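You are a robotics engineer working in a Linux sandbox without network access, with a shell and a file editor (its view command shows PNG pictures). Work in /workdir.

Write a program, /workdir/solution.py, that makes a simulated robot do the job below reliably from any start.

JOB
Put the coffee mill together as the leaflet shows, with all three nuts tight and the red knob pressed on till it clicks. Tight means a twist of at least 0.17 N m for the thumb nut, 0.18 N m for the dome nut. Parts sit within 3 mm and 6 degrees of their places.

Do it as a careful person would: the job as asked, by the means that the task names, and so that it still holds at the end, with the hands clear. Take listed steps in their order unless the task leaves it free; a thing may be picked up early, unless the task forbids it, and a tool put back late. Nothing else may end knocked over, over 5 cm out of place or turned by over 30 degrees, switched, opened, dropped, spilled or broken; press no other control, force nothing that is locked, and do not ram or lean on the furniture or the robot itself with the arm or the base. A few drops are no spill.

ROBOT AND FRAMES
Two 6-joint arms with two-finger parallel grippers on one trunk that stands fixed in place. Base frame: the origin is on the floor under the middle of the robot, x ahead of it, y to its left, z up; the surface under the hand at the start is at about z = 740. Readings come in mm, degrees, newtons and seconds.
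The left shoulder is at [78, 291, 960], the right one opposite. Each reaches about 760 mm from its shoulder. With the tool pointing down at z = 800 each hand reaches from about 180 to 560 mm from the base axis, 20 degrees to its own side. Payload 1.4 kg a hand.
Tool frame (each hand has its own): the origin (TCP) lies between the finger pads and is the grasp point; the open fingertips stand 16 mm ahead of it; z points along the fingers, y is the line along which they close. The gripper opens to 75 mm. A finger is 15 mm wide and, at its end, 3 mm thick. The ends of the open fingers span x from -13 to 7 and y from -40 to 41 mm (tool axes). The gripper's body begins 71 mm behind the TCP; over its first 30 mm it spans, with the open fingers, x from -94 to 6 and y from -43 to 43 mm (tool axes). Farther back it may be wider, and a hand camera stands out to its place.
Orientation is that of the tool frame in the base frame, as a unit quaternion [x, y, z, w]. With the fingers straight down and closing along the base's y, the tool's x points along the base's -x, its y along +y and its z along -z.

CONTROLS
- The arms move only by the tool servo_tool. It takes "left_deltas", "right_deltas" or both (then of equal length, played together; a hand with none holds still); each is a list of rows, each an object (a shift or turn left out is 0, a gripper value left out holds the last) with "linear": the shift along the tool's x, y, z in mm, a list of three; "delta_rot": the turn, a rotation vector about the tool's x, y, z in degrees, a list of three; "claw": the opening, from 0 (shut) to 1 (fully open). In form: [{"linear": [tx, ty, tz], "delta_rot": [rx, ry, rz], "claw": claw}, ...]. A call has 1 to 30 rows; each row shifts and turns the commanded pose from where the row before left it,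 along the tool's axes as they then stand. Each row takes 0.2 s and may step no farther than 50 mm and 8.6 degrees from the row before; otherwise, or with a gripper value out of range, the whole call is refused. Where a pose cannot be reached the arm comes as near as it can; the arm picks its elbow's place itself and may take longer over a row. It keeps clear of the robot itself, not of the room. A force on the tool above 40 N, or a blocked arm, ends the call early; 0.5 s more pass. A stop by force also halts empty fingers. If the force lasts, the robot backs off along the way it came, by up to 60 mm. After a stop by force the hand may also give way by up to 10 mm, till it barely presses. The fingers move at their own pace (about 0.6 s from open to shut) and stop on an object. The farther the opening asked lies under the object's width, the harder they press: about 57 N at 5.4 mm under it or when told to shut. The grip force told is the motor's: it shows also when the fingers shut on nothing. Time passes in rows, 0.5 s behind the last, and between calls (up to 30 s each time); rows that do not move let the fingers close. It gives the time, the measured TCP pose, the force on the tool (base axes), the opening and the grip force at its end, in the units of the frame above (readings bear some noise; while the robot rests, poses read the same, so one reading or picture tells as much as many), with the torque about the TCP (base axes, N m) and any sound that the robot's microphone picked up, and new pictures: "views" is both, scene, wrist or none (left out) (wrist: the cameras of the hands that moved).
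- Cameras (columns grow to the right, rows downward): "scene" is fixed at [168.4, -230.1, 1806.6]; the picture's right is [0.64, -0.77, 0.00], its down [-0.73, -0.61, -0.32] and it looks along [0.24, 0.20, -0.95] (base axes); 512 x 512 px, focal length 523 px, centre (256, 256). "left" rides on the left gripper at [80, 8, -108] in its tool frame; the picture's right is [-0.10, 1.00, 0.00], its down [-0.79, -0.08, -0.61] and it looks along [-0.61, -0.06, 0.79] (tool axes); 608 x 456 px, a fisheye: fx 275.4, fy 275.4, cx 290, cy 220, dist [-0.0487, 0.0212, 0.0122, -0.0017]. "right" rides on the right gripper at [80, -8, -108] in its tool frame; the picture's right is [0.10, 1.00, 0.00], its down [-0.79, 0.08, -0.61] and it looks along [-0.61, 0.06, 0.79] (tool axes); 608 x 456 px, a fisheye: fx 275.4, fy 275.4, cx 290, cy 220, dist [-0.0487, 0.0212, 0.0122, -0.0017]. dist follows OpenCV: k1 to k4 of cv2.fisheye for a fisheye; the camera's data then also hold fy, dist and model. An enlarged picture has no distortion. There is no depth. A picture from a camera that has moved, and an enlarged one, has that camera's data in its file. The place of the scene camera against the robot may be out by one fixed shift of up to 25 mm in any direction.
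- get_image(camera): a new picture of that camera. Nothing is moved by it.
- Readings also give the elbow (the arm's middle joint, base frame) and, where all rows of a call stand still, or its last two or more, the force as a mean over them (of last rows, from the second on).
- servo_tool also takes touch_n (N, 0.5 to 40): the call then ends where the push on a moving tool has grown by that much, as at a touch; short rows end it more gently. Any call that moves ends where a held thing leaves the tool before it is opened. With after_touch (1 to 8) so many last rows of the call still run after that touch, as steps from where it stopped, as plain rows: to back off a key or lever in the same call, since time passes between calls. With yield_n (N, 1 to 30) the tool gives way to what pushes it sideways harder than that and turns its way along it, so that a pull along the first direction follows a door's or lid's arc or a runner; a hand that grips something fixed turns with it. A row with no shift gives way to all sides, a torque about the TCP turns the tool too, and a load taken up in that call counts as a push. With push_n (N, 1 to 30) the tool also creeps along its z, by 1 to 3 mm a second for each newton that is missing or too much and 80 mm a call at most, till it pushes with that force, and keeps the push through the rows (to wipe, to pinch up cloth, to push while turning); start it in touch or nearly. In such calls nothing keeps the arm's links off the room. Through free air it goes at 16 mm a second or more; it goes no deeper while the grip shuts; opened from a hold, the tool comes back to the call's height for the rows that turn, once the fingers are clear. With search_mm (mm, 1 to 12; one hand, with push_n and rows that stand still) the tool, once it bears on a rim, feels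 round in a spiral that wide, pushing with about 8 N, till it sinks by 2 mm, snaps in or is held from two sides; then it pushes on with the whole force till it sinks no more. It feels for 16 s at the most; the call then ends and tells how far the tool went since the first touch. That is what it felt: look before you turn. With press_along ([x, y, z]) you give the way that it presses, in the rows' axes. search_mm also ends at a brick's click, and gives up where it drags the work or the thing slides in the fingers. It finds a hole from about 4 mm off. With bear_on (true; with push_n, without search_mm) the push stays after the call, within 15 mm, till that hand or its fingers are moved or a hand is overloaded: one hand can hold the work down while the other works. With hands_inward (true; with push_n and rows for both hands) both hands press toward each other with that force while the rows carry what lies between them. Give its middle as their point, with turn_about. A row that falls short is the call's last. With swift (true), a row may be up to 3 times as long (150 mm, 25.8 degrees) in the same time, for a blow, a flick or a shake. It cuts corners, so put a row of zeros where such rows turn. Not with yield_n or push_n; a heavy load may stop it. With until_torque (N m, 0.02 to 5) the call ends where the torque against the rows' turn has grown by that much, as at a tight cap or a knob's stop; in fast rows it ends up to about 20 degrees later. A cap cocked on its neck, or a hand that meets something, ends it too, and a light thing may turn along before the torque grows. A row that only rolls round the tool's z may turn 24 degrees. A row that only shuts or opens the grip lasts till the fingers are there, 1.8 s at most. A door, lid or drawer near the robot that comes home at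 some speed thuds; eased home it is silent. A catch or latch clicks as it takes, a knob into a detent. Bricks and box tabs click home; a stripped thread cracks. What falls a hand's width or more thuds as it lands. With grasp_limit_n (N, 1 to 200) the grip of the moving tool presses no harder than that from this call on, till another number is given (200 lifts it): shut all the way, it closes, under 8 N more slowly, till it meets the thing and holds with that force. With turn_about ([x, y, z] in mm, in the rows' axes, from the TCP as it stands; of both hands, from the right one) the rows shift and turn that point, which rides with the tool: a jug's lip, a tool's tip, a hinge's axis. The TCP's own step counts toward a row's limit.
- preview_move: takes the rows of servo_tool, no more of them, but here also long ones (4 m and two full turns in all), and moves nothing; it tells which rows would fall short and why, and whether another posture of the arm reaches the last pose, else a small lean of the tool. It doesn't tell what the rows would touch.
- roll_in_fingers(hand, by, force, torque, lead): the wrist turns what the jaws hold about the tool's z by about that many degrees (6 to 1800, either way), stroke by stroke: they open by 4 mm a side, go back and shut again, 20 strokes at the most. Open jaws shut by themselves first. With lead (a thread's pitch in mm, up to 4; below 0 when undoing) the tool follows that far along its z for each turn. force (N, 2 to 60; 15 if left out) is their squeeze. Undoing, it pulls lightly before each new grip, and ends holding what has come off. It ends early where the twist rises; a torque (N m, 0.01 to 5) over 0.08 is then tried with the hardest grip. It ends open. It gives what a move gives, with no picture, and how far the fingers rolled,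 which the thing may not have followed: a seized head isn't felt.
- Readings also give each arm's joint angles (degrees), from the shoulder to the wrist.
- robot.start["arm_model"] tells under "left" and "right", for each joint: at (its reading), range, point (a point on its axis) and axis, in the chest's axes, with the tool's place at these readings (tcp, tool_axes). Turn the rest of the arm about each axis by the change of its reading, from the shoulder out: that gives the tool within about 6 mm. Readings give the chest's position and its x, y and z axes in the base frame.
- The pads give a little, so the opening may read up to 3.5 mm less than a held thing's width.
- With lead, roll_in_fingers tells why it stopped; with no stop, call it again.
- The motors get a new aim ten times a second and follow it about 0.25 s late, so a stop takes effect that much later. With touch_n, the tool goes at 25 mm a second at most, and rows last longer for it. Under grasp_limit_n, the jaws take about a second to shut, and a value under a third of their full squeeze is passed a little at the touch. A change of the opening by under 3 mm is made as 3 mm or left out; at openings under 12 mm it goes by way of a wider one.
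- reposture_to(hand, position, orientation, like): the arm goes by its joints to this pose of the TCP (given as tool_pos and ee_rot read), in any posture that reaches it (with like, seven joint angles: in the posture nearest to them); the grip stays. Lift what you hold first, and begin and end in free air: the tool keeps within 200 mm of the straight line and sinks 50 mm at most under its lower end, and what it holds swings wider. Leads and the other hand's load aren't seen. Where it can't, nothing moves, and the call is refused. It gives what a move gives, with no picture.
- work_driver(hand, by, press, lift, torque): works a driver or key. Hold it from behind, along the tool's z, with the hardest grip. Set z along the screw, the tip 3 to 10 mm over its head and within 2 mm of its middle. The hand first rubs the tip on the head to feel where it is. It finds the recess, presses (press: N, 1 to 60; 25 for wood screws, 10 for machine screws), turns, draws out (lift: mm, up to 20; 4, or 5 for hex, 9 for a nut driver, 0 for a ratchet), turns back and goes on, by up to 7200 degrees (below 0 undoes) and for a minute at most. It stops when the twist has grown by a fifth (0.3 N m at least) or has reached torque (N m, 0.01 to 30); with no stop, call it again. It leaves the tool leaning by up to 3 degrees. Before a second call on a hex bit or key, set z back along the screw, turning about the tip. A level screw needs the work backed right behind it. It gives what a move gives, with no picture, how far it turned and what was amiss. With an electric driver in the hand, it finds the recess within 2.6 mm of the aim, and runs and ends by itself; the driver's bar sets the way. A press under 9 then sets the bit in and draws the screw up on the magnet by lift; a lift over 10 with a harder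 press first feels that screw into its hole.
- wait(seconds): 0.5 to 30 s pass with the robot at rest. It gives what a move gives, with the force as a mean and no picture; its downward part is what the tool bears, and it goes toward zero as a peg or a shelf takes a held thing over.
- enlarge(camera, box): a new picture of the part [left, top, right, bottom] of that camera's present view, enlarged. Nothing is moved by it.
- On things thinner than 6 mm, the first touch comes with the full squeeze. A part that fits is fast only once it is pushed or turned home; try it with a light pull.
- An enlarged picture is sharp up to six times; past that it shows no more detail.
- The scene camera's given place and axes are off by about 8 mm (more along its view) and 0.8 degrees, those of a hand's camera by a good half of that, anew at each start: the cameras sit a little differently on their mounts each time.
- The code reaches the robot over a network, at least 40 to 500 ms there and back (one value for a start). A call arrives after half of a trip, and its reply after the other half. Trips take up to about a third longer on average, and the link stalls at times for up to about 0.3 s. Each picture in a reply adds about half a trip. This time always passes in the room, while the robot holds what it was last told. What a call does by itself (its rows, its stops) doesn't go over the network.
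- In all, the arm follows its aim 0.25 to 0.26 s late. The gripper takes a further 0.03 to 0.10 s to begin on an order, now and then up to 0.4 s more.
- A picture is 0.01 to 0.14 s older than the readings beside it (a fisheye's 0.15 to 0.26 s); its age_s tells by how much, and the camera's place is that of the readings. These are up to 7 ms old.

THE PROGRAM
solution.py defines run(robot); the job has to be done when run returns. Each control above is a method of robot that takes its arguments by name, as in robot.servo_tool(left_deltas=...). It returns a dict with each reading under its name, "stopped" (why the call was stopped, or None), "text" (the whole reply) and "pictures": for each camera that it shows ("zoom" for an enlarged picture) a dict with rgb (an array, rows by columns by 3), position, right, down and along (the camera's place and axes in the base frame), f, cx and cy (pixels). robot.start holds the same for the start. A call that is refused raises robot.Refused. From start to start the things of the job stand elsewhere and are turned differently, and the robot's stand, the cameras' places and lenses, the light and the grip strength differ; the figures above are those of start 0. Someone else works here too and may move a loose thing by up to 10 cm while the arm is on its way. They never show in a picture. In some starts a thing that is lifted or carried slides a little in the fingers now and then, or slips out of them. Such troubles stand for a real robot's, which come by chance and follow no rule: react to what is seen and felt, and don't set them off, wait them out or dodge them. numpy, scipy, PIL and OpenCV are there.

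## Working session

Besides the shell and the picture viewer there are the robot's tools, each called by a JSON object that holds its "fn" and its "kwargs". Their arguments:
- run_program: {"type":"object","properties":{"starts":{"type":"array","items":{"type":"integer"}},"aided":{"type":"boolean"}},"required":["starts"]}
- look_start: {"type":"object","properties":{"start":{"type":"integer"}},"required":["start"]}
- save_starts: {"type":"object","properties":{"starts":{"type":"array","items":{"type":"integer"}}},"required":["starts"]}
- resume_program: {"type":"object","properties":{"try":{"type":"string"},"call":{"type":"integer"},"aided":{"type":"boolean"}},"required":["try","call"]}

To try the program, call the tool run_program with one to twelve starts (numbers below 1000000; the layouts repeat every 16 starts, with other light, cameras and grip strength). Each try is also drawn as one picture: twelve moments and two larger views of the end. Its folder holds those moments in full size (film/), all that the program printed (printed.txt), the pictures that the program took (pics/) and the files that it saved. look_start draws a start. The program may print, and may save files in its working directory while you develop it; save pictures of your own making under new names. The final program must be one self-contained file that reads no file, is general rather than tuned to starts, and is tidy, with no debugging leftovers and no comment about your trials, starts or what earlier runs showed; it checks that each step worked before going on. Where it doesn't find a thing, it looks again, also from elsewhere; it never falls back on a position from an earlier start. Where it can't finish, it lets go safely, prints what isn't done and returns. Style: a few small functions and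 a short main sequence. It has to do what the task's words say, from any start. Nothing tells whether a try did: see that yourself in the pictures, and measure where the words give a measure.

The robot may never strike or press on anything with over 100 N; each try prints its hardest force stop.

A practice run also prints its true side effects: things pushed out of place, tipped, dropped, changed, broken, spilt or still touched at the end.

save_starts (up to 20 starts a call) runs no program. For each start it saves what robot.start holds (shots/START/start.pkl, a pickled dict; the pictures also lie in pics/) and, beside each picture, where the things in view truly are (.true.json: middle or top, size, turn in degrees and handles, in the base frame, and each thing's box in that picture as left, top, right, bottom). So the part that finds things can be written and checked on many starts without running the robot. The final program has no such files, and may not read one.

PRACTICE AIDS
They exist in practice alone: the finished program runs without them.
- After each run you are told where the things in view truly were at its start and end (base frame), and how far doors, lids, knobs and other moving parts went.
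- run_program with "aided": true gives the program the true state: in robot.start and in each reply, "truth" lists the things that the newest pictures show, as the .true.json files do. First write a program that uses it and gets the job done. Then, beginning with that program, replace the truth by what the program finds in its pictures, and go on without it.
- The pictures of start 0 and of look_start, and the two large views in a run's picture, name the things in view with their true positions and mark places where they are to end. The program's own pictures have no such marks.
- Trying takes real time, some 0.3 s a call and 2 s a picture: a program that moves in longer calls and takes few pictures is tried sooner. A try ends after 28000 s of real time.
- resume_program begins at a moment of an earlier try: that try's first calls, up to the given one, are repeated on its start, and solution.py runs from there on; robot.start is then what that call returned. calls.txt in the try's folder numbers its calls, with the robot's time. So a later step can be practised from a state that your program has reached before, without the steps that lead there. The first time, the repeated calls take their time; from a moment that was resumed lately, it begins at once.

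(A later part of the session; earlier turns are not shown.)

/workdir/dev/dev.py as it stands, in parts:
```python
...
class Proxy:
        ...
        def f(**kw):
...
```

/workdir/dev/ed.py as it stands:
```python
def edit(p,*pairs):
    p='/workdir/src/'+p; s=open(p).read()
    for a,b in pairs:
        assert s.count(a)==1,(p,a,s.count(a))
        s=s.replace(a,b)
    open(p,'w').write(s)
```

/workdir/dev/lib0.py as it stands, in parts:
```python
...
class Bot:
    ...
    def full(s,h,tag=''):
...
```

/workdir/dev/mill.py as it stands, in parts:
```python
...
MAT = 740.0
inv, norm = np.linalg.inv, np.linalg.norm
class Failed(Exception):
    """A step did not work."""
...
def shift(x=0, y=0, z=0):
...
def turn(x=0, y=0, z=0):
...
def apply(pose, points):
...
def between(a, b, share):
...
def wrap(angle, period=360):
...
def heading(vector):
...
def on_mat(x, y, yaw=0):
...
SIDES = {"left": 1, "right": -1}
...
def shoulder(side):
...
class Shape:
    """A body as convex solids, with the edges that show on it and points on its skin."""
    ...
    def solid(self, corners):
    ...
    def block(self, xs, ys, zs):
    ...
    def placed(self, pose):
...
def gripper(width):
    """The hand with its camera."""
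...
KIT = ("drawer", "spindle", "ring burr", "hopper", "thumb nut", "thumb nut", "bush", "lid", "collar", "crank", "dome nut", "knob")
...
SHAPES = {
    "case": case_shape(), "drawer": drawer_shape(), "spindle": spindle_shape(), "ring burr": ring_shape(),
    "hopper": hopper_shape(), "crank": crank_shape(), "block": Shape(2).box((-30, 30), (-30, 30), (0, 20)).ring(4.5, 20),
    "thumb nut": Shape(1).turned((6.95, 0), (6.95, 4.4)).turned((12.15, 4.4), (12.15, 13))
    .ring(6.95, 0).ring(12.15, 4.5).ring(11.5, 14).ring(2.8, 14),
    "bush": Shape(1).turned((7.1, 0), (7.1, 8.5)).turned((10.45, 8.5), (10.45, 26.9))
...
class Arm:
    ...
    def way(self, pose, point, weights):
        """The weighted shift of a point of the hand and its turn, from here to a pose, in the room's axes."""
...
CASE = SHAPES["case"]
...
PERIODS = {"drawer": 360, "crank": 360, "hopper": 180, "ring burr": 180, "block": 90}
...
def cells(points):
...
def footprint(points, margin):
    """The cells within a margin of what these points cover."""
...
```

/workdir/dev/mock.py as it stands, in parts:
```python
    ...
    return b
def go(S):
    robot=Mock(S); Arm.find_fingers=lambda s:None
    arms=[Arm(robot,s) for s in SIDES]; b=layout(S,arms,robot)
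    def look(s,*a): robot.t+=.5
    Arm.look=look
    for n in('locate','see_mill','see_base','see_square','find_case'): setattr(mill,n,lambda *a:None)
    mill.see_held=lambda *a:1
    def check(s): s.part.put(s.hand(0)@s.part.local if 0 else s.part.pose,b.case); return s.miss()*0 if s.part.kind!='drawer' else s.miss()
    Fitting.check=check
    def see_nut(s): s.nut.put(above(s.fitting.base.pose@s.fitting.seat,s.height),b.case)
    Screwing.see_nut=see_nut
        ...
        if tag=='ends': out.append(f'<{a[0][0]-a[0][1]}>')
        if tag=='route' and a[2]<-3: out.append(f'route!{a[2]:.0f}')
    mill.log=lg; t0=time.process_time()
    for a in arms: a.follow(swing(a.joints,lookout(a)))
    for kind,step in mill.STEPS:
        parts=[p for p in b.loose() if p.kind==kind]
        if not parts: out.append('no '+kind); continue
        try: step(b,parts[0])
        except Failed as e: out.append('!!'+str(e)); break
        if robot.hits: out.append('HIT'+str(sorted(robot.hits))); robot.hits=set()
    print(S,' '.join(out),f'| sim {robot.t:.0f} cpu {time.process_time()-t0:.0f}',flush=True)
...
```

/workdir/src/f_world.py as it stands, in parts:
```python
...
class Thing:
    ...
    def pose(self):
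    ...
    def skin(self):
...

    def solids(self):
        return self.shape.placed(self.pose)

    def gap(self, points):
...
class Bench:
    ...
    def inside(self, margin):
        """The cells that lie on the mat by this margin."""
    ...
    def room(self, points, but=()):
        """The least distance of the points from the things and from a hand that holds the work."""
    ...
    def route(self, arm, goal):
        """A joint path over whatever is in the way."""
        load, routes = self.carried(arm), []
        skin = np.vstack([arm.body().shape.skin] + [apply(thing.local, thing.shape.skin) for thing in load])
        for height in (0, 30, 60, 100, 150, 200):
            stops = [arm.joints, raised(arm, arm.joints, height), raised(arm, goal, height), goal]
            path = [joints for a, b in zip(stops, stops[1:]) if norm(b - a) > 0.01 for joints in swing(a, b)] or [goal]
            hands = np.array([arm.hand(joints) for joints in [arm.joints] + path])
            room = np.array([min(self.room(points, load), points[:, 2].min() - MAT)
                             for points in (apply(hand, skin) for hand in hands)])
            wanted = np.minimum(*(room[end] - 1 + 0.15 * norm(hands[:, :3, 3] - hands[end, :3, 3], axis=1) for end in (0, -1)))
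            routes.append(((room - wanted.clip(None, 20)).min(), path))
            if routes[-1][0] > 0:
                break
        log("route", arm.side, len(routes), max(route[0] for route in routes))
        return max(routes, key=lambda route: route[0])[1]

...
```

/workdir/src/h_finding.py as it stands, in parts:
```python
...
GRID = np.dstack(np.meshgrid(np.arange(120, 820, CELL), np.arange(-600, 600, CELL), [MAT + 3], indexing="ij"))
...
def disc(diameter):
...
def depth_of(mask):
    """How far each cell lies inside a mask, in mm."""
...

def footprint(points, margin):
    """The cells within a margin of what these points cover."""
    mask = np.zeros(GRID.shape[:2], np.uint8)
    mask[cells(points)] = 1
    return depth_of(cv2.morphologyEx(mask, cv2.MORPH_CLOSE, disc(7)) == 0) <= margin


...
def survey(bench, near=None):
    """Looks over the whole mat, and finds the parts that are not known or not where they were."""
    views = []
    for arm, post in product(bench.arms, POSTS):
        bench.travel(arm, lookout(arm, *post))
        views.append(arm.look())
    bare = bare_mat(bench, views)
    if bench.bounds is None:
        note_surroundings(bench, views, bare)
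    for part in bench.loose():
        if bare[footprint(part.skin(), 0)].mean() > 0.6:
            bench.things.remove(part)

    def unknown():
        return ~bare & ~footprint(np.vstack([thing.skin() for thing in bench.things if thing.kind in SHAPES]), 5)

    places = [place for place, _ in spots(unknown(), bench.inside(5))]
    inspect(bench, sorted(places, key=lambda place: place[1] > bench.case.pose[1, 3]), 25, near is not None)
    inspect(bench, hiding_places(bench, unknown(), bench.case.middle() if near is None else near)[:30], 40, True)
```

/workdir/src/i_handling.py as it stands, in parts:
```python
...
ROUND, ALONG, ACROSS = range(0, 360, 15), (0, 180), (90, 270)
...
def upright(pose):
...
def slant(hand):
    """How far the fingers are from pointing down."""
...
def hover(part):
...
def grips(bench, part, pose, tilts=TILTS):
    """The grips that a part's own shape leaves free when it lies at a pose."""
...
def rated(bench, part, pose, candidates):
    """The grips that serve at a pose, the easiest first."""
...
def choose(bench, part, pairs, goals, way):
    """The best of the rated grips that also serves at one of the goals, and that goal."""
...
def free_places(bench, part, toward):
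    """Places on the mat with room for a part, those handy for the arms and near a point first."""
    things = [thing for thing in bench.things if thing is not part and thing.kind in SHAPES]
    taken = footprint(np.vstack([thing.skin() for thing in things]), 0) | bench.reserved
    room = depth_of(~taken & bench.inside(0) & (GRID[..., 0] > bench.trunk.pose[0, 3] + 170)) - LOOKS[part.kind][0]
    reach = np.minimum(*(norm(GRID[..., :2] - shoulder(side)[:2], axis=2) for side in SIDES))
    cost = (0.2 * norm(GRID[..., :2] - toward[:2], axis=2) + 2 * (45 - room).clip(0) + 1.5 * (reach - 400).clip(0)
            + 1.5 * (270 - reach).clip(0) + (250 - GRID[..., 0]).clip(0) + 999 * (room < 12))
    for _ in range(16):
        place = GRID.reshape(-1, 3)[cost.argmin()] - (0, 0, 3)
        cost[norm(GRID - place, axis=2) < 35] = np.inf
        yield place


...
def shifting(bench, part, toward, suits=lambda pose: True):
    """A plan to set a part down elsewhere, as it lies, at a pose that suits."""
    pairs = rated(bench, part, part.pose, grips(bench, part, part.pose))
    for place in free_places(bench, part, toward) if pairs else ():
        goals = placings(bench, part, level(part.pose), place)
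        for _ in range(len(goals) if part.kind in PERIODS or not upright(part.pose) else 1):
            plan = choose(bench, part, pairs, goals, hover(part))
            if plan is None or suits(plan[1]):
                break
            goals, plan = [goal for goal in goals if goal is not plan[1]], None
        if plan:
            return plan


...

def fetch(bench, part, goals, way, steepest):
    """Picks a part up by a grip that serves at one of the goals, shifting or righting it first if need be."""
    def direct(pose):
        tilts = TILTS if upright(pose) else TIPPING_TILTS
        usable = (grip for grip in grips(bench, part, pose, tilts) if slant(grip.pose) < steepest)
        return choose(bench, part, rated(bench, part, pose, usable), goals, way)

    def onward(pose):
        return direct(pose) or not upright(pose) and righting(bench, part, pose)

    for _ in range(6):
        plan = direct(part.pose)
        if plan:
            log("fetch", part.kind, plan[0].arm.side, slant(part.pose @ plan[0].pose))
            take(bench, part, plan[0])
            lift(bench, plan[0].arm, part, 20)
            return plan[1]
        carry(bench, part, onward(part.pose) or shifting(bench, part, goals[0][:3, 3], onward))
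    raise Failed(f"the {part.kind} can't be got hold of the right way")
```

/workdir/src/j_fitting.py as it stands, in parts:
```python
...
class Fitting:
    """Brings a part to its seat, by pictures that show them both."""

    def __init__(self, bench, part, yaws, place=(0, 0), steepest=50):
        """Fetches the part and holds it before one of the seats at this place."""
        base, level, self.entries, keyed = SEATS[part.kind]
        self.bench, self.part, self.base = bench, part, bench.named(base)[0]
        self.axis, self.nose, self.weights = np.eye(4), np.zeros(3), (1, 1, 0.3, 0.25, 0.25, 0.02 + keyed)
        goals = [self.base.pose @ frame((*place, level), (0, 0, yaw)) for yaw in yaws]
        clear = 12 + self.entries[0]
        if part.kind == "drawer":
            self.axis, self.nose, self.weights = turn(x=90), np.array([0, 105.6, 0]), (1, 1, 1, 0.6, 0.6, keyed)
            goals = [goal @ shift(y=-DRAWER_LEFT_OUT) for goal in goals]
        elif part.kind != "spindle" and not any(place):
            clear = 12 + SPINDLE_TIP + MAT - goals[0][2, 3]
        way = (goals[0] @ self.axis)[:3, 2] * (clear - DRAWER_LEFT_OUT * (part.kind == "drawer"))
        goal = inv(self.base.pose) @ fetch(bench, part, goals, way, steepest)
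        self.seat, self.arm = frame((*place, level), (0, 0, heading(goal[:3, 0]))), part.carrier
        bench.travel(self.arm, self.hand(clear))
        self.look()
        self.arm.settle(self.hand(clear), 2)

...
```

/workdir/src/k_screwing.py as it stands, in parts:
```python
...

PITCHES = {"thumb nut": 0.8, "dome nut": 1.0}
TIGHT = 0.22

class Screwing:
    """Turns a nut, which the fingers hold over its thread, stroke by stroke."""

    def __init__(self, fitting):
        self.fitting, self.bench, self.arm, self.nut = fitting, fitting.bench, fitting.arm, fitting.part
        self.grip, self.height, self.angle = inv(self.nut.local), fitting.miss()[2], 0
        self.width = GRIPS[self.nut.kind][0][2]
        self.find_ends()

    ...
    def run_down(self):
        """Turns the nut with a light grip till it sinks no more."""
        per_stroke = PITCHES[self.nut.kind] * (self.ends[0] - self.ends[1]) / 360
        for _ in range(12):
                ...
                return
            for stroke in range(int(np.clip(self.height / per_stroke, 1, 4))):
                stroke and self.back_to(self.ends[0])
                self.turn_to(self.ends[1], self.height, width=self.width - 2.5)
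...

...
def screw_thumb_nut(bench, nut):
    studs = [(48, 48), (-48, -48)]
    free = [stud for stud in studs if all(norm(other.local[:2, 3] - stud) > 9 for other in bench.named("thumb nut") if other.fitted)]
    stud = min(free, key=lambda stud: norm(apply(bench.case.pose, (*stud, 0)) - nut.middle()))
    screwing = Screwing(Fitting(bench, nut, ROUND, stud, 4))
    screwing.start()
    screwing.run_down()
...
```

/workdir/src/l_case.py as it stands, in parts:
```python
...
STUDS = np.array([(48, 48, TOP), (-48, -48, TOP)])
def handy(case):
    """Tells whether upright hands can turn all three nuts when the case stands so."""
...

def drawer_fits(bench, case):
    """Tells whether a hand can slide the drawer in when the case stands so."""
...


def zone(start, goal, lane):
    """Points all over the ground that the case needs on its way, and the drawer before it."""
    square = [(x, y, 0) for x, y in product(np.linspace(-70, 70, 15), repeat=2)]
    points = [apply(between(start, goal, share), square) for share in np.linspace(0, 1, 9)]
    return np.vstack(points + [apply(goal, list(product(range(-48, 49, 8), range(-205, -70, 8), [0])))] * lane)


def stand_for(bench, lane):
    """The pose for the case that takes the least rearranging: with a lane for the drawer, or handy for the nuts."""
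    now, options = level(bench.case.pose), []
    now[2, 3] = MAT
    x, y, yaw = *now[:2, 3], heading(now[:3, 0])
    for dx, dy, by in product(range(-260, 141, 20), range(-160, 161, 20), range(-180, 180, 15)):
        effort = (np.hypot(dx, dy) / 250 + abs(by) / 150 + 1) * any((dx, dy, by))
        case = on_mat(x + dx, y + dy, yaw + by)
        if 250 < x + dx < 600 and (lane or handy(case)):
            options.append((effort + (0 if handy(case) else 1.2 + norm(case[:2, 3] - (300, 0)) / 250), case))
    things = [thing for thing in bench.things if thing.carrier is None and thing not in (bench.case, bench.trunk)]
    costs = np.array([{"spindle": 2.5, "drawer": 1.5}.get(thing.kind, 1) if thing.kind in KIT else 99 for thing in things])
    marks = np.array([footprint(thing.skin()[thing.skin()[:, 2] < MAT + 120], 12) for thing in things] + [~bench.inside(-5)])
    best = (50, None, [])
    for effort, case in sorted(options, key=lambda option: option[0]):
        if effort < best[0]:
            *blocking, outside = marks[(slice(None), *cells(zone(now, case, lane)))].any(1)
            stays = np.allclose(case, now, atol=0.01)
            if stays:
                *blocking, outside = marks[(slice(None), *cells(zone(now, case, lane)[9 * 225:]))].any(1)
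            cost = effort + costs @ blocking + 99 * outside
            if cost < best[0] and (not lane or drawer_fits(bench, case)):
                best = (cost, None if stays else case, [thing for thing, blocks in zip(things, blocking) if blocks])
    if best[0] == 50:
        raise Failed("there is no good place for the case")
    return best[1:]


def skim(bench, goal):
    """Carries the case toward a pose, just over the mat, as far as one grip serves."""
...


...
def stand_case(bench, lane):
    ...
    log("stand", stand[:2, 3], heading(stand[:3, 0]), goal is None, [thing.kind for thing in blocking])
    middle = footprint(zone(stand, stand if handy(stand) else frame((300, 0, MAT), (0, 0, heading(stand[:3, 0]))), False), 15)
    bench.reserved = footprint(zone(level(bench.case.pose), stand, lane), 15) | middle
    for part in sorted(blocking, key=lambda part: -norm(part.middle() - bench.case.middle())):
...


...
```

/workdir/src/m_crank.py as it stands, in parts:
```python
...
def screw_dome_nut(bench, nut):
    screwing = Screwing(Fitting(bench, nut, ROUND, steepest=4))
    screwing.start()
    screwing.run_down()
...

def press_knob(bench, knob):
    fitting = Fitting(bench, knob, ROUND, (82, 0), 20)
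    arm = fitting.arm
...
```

```bash
cd /workdir/dev; python - <<'E'
from ed import edit
s=open('/workdir/src/l_case.py').read()
a=s.index('STUDS ='); b=s.index('def drawer_fits')
s=s[:a]+'''def awkwardness(case):
    """How hard it is for upright hands to turn the three nuts when the case stands so; at 9 they can't."""
    reach = min(norm(case[:2, 3] - shoulder(side)[:2]) for side in SIDES)
    strokes = [max(stroke(side, case, stud) for side in SIDES) for stud in STUDS]
    if not 260 < reach < 375 or min(strokes) < 50:
        return 9
    return sum(100 / stroke for stroke in strokes) - 1.6 + max(0, reach - 355) / 40 + abs(case[1, 3]) / 400


'''+s[b:]
a=s.index('def stand_for'); b=s.index('def skim')
s=s[:a]+'''def stand_for(bench, lane):
    """The best pose for the case, with a lane for the drawer or handy for the nuts, and what is in the way."""
    now, options = on_mat(*bench.case.pose[:2, 3], heading(bench.case.pose[:3, 0])), []
    for dx, dy, by in product(range(-300, 141, 20), range(-160, 161, 20), range(-180, 180, 12)):
        case = shift(dx, dy) @ now @ turn(z=by)
        effort = (np.hypot(dx, dy) / 250 + abs(by) / 150 + (by / 130) ** 2 + 1) * any((dx, dy, by))
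        later = min(awkwardness(case), 1.8 + norm(case[:2, 3] - (300, 0)) / 250 if lane else 9)
        if bench.trunk.pose[0, 3] + 265 < case[0, 3] < 600 and later < 9:
            options.append((effort + later, case, any((dx, dy, by))))
    things = [thing for thing in bench.things if thing.carrier is None and thing not in (bench.case, bench.trunk)]
    costs = [{"spindle": 2.5, "drawer": 1.5}.get(thing.kind, 1) if thing.kind in KIT else 99 for thing in things]
    marks = np.array([footprint(thing.ground(), 15) for thing in things] + [~bench.inside(-5)])
    marks[:, footprint(bench.case.ground(), 3)] = False
    best = (50, None, [])
    for effort, case, moves in sorted(options, key=lambda option: option[0]):
        if effort < best[0]:
            blocking = marks[(slice(None), *cells(zone(now, case, lane)))].any(1)
            cost = effort + np.dot(costs + [99], blocking)
            if cost < best[0] and (not lane or drawer_fits(bench, case)):
                best = (cost, case if moves else None, [thing for thing, blocks in zip(things, blocking) if blocks])
    if best[0] == 50:
        raise Failed("there is no good place for the case")
    return best[1:]


'''+s[b:]
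s=s.replace('''stand if handy(stand) else''','''stand if awkwardness(stand) < 1.8 else''')
open('/workdir/src/l_case.py','w').write(s)
edit('f_world.py',('''    def solids(self):
        return self.shape.placed(self.pose)
''','''    def ground(self):
        """Points all over the ground that it covers, save where it is high up."""
        points = self.skin()[self.skin()[:, 2] < MAT + 120]
        return np.vstack([points, *(points + (np.roll(points, 1, 0) - points) * share for share in (0.25, 0.5, 0.75) if len(points) < 0)])

    def solids(self):
        return self.shape.placed(self.pose)
'''),
('''            routes.append(((room - wanted.clip(None, 20)).min(), path))
''','''            routes.append(((room - wanted.clip(None, 20)).min(), path, room.min()))
'''),('''max(route[0] for route in routes))''','''max(routes, key=lambda route: route[0])[2])'''))
edit('k_screwing.py',('''class Screwing:''','''def stroke(side, case, stud):
    """By how many degrees an upright hand can turn a thumb nut, between the hopper and its wrist's limit."""
    out = apply(case, (*stud, 0))[:2] - shoulder(side)[:2]
    aside = abs(wrap(heading(case[:2, :2] @ stud) - heading(out)))
    return min(120, 173 - aside) * (230 < norm(out) < 440)


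class Screwing:'''),
('''PITCHES =''','''STUDS = ((48, 48), (-48, -48))
PITCHES ='''),
('''    studs = [(48, 48), (-48, -48)]
    free = [stud for stud in studs if''','''    free = [stud for stud in STUDS if'''),
('''    screwing = Screwing(Fitting(bench, nut, ROUND, stud, 4))
''','''    arm = max(bench.arms, key=lambda arm: stroke(arm.side, bench.case.pose, stud))
    screwing = Screwing(Fitting(bench, nut, ROUND, stud, lambda grip: grip.arm is arm and slant(grip.pose) < 4))
'''),('for stroke in range(int','for k in range(int'),('stroke and self.back_to','k and self.back_to'))
edit('j_fitting.py',('place=(0, 0), steepest=50)','place=(0, 0), usable=lambda grip: slant(grip.pose) < 50)'),('goals, way, steepest)','goals, way, usable)'))
edit('i_handling.py',('goals, way, steepest):','goals, way, usable):'),('''        usable = (grip for grip in grips(bench, part, pose, tilts) if slant(grip.pose) < steepest)
        return choose(bench, part, rated(bench, part, pose, usable), goals, way)
''','''        return choose(bench, part, rated(bench, part, pose, filter(usable, grips(bench, part, pose, tilts))), goals, way)
'''),
('''        for _ in range(len(goals) if part.kind in PERIODS or not upright(part.pose) else 1):
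            plan = choose(bench, part, pairs, goals, hover(part))
            if plan is None or suits(plan[1]):
                break
            goals, plan = [goal for goal in goals if goal is not plan[1]], None
        if plan:
            return plan
''','''        while plan := choose(bench, part, pairs, goals, hover(part)):
            if suits(plan[1]):
                return plan
            goals = [goal for goal in goals if goal is not plan[1] and (part.kind in PERIODS or not upright(goal))]
'''))
edit('m_crank.py',('''    screwing = Screwing(Fitting(bench, nut, ROUND, steepest=4))
''','''    arm = min(bench.arms, key=lambda arm: norm(bench.case.pose[:2, 3] - shoulder(arm.side)[:2]))
    screwing = Screwing(Fitting(bench, nut, ROUND, usable=lambda grip: grip.arm is arm and slant(grip.pose) < 4))
'''),('(82, 0), 20)','(82, 0), lambda grip: slant(grip.pose) < 20)'))
s=open('mock.py').read()
s=s.replace("def go(S):\n","def go(S):\n    mill.FRICTION=np.full(6,.01)\n").replace("a[2]<-3","a[2]<3").replace("out.append('!!'+str(e))","out.append('!!'+str(e)+str([f.name for f in traceback.extract_tb(e.__traceback__)][1:]))")
open('mock.py','w').write(s)
E
python - <<'E'
import sys; sys.path.insert(0,'/workdir/dev')
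from dev import *
L=Shape().solid([(x,y,z) for x,z in((0,0),(-4,8),(130,268),(195,0)) for y in(-215,215)])
K=Shape().block((100,800),(-150,150),(0,50))
print(len(L.skin),len(K.skin),len(gripper(30).skin),len(CASE.skin),{k:len(s.skin) for k,s in SHAPES.items()})
E
```

```text
620 626 2490 1548 {'case': 1548, 'drawer': 1032, 'spindle': 151, 'ring burr': 162, 'hopper': 502, 'crank': 136, 'block': 226, 'thumb nut': 60, 'bush': 52, 'lid': 192, 'collar': 50, 'dome nut': 85, 'knob': 92}
```

```bash
cd /workdir/dev; python - <<'E'
from ed import edit
edit('f_world.py',('''    def ground(self):
        """Points all over the ground that it covers, save where it is high up."""
        points = self.skin()[self.skin()[:, 2] < MAT + 120]
        return np.vstack([points, *(points + (np.roll(points, 1, 0) - points) * share for share in (0.25, 0.5, 0.75) if len(points) < 0)])

''',''))
edit('h_finding.py',('''def footprint(points, margin):
    """The cells within a margin of what these points cover."""
    mask = np.zeros(GRID.shape[:2], np.uint8)
    mask[cells(points)] = 1
    return depth_of(cv2.morphologyEx(mask, cv2.MORPH_CLOSE, disc(7)) == 0) <= margin
''','''def footprint(clouds, margin=0):
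    """The cells within a margin of the ground that these clouds of points span."""
    mask = np.zeros(GRID.shape[:2], np.uint8)
    for points in clouds:
        cv2.fillConvexPoly(mask, cv2.convexHull(np.column_stack(cells(points)[::-1]).astype(np.int32)), 1)
    return depth_of(mask == 0) <= margin
'''),
('''        if bare[footprint(part.skin(), 0)].mean() > 0.6:''','''        if bare[cells(part.skin())].mean() > 0.7:'''),
('''footprint(np.vstack([thing.skin() for thing in bench.things if thing.kind in SHAPES]), 5)''','''footprint([thing.skin() for thing in bench.things if thing.kind in SHAPES], 4)'''))
edit('i_handling.py',('''    things = [thing for thing in bench.things if thing is not part and thing.kind in SHAPES]
    taken = footprint(np.vstack([thing.skin() for thing in things]), 0) | bench.reserved
''','''    taken = footprint([thing.skin() for thing in bench.things if thing not in (part, bench.trunk)]) | bench.reserved
'''))
edit('l_case.py',('''    """Points all over the ground that the case needs on its way, and the drawer before it."""
    square = [(x, y, 0) for x, y in product(np.linspace(-70, 70, 15), repeat=2)]
    points = [apply(between(start, goal, share), square) for share in np.linspace(0, 1, 9)]
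    return np.vstack(points + [apply(goal, list(product(range(-48, 49, 8), range(-205, -70, 8), [0])))] * lane)
''','''    """The corners of the ground that the case needs on its way, and the drawer before it."""
    corners = [apply(between(start, goal, share), list(product((-70, 70), (-70, 70), [0]))) for share in np.linspace(0, 1, 13)]
    return corners + [apply(goal, list(product((-44, 44), (-200, -70), [0])))] * lane
'''),('footprint(thing.ground(), 15)','footprint([thing.skin()], 16)'),('footprint(bench.case.ground(), 3)','footprint([bench.case.skin()], 3)'),
('marks[(slice(None), *cells(zone(now, case, lane)))].any(1)','marks[:, footprint(zone(now, case, lane))].any(1)'),
('False), 15)','False), 20)'),('stand, lane), 15) | middle','stand, lane), 20) | middle'))
E
(timeout 570 python mock.py 'range(0,16,2)' c > /tmp/m0 2>&1 &  timeout 570 python mock.py 'range(1,16,2)' c >/tmp/m1 2>&1; wait); sort -n /tmp/m0 /tmp/m1
```

```text
0 STAND[481  15]-86=['crank', 'thumb nut'] carry:crank/l0>0@[ 326 -125] carry:thumb nut/r0>0@[ 415 -117] drawe/l0 HIT[('hand', 'case', -4), ('hand', 'case', -3)] STAND[301 -25]-74[] skim/l8x1 spind/r16 route!2 HIT[('hand', 'case', -5)] ring /l24 hoppe/l16 thumb/r0 <105> thumb/r0 route!0 <85> bush/r0 lid/l8 colla/r0 crank/r8 dome /r0 <215> carry:knob/r0>0@[255 113] route!-0 carry:knob/l24>54@[270 122] knob/l8 | sim 792 cpu 64
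1 STAND[339  95]-21[] skim/l0x1 drawe/l0 route!-23 HIT[('drawer', 'kerb'), ('hand', 'case', -5), ('hand', 'case', -4), ('hand', 'case', -3)] STAND[338  93]-21=[] spind/l16 route!2 ring /l16 hoppe/l8 thumb/l0 <110> carry:thumb nut/r0>0@[277 -42] thumb/l0 <70> bush/r16 !!no grip serves for the lid['mount', '__init__', 'fetch', 'carry'] | sim 465 cpu 38
2 STAND[454  24]-83=['crank'] carry:crank/r0>0@[ 298 -180] drawe/l0 HIT[('hand', 'case', -4), ('hand', 'case', -3)] STAND[294  44]-95[] skim/l8x1 spind/l0 route!2 HIT[('hand', 'case', -5)] ring /l16 hoppe/l8 thumb/l0 <115> thumb/r0 <110> bush/l0 lid/l0 colla/r8 crank/r0 carry:dome nut/l8>8@[310 190] dome /l0 <235> carry:knob/r16>16@[ 317 -129] carry:knob/r24>54@[ 318 -130] knob/l16 | sim 762 cpu 68
3 STAND[289 -50]178['drawer', 'dome nut'] carry:drawer/r0>0@[ 299 -372] carry:dome nut/r0>0@[ 383 -290] skim/r0x1 drawe/r0 route!1 !!the right arm can't reach there['insert_drawer', 'push_home', 'follow'] | sim 143 cpu 17
4 STAND[421 -63]-85[] skim/r0x1 drawe/l0 HIT[('hand', 'case', -5), ('hand', 'case', -4)] STAND[294 -48]-85[] skim/r1x1 route!2 spind/r0 route!2 HIT[('hand', 'case', -5), ('hand', 'case', -4)] ring /l16 hoppe/l16 thumb/r0 <95> no thumb nut bush/r0 lid/l16 colla/r0 crank/r0 dome /r0 <235> carry:knob/r48>48@[343 103] carry:knob/l24>54@[342 105] knob/r16 | sim 659 cpu 50
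5 STAND[ 449 -107]-90=['ring burr', 'collar'] carry:collar/r8>8@[ 320 -388] carry:ring burr/l0>0@[340 148] !!no grip serves for the drawer['insert_drawer', '__init__', 'fetch', 'carry'] | sim 76 cpu 18
6 STAND[330  90]-164['drawer'] carry:drawer/l0>0@[539 273] skim/l0x1 carry:drawer/l0>0@[530 326] drawe/l0 HIT[('hand', 'case', -5), ('hand', 'case', -4)] STAND[332  91]-164=[] spind/r8 route!1 ring /l24 hoppe/l8 carry:thumb nut/r0>0@[363 -55] thumb/l0 <105> thumb/l0 <85> bush/l0 lid/l0 colla/r16 crank/l0 carry:dome nut/r0>0@[368 -52] dome /l0 <235> carry:knob/r24>54@[ 430 -190] knob/r16 | sim 786 cpu 66
7 STAND[302  36]-35['collar'] carry:collar/r0>0@[ 355 -205] skim/l0x1 carry:drawer/l0>0@[224 215] drawe/l16 route!-16 !!the left arm can't reach there['insert_drawer', 'push_home', 'follow'] | sim 131 cpu 18
8 STAND[410 -67]-178=['hopper'] carry:hopper/l0>0@[332 198] drawe/l0 HIT[('hand', 'case', -4), ('hand', 'case', -3)] STAND[290 -47]-178['thumb nut'] carry:thumb nut/r0>0@[272 100] route!2 skim/r0x1 spind/r0 route!2 HIT[('hand', 'case', -5), ('hand', 'case', -4)] ring /l24 hoppe/l16 carry:thumb nut/r0>0@[342 103] thumb/l0 <105> thumb/r0 <110> bush/r0 lid/l24 colla/r40 crank/r0 dome /r0 <230> carry:knob/r24>54@[ 318 -215] knob/r16 | sim 768 cpu 62
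9 STAND[469   9]-80['collar'] carry:collar/r16>16@[ 428 -175] skim/l8x1 drawe/l0 HIT[('hand', 'case', -6), ('hand', 'case', -5), ('hand', 'case', -4)] STAND[300  35]-92['spindle'] carry:spindle/l0>0@[348 182] skim/l9x1 spind/l0 route!2 HIT[('hand', 'case', -6), ('hand', 'case', -5), ('hand', 'case', -4)] ring /l24 hoppe/l16 carry:thumb nut/r24>24@[350 180] thumb/l0 <115> thumb/r0 <105> bush/r8 lid/l24 colla/r8 crank/l0 carry:dome nut/r8>8@[305 182] dome /l0 <230> carry:knob/l0>0@[288 190] carry:knob/l24>54@[305 185] knob/l8 | sim 871 cpu 86
10 STAND[524   2]-86[] skim/l24x1 skim/l18x1 skim/l18x1 skim/l18x1 drawe/l0 HIT[('hand', 'case', -6), ('hand', 'case', -5), ('hand', 'case', -4), ('hand', 'case', -3)] STAND[391 172]-133['hopper'] carry:hopper/l0>0@[460 300] route!2 skim/l18x1 spind/l0 route!2 HIT[('hand', 'case', -5), ('hand', 'case', -4)] ring /l32 hoppe/l16 carry:thumb nut/r0>0@[282  42] thumb/l0 <115> thumb/l0 <75> bush/l8 lid/l0 colla/l0 crank/l0 carry:dome nut/r8>8@[290  18] dome /l0 <205> carry:knob/r0>0@[285  -1] carry:knob/l24>54@[292   0] knob/l16 | sim 912 cpu 73
11 STAND[272   5]70['thumb nut'] carry:thumb nut/r0>0@[ 395 -262] skim/r0x1 carry:drawer/l0>0@[282 242] drawe/l16 route!-6 !!the left arm can't reach there['insert_drawer', 'push_home', 'follow'] | sim 140 cpu 16
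12 STAND[314  36]89['ring burr'] carry:ring burr/l0>0@[ 335 -142] skim/r8x1 drawe/l0 route!-7 !!the left arm can't reach there['insert_drawer', 'push_home', 'follow'] | sim 131 cpu 10
13 STAND[399 161]31[] skim/l0x1 drawe/l8 route!-5 !!the left arm can't reach there['insert_drawer', 'push_home', 'follow'] | sim 76 cpu 5
14 STAND[315 -50]161[] skim/l0x1 drawe/l0 HIT[('hand', 'case', -5), ('hand', 'case', -4), ('hand', 'case', -3)] STAND[315 -43]161=[] spind/r0 route!2 route!2 ring /l16 hoppe/l16 carry:thumb nut/r0>0@[262 120] thumb/l0 <85> thumb/r0 <110> bush/l8 lid/l48 colla/r0 !!no grip serves for the crank['mount_crank', 'mount', '__init__', 'fetch', 'carry'] | sim 534 cpu 49
15 STAND[493   9]-23['dome nut'] carry:dome nut/r0>0@[ 367 -270] skim/l32x1 skim/l3x1 skim/l2x1 skim/l2x1 drawe/l24 !!the left arm can't reach there['insert_drawer', 'push_home', 'follow'] | sim 181 cpu 22
```

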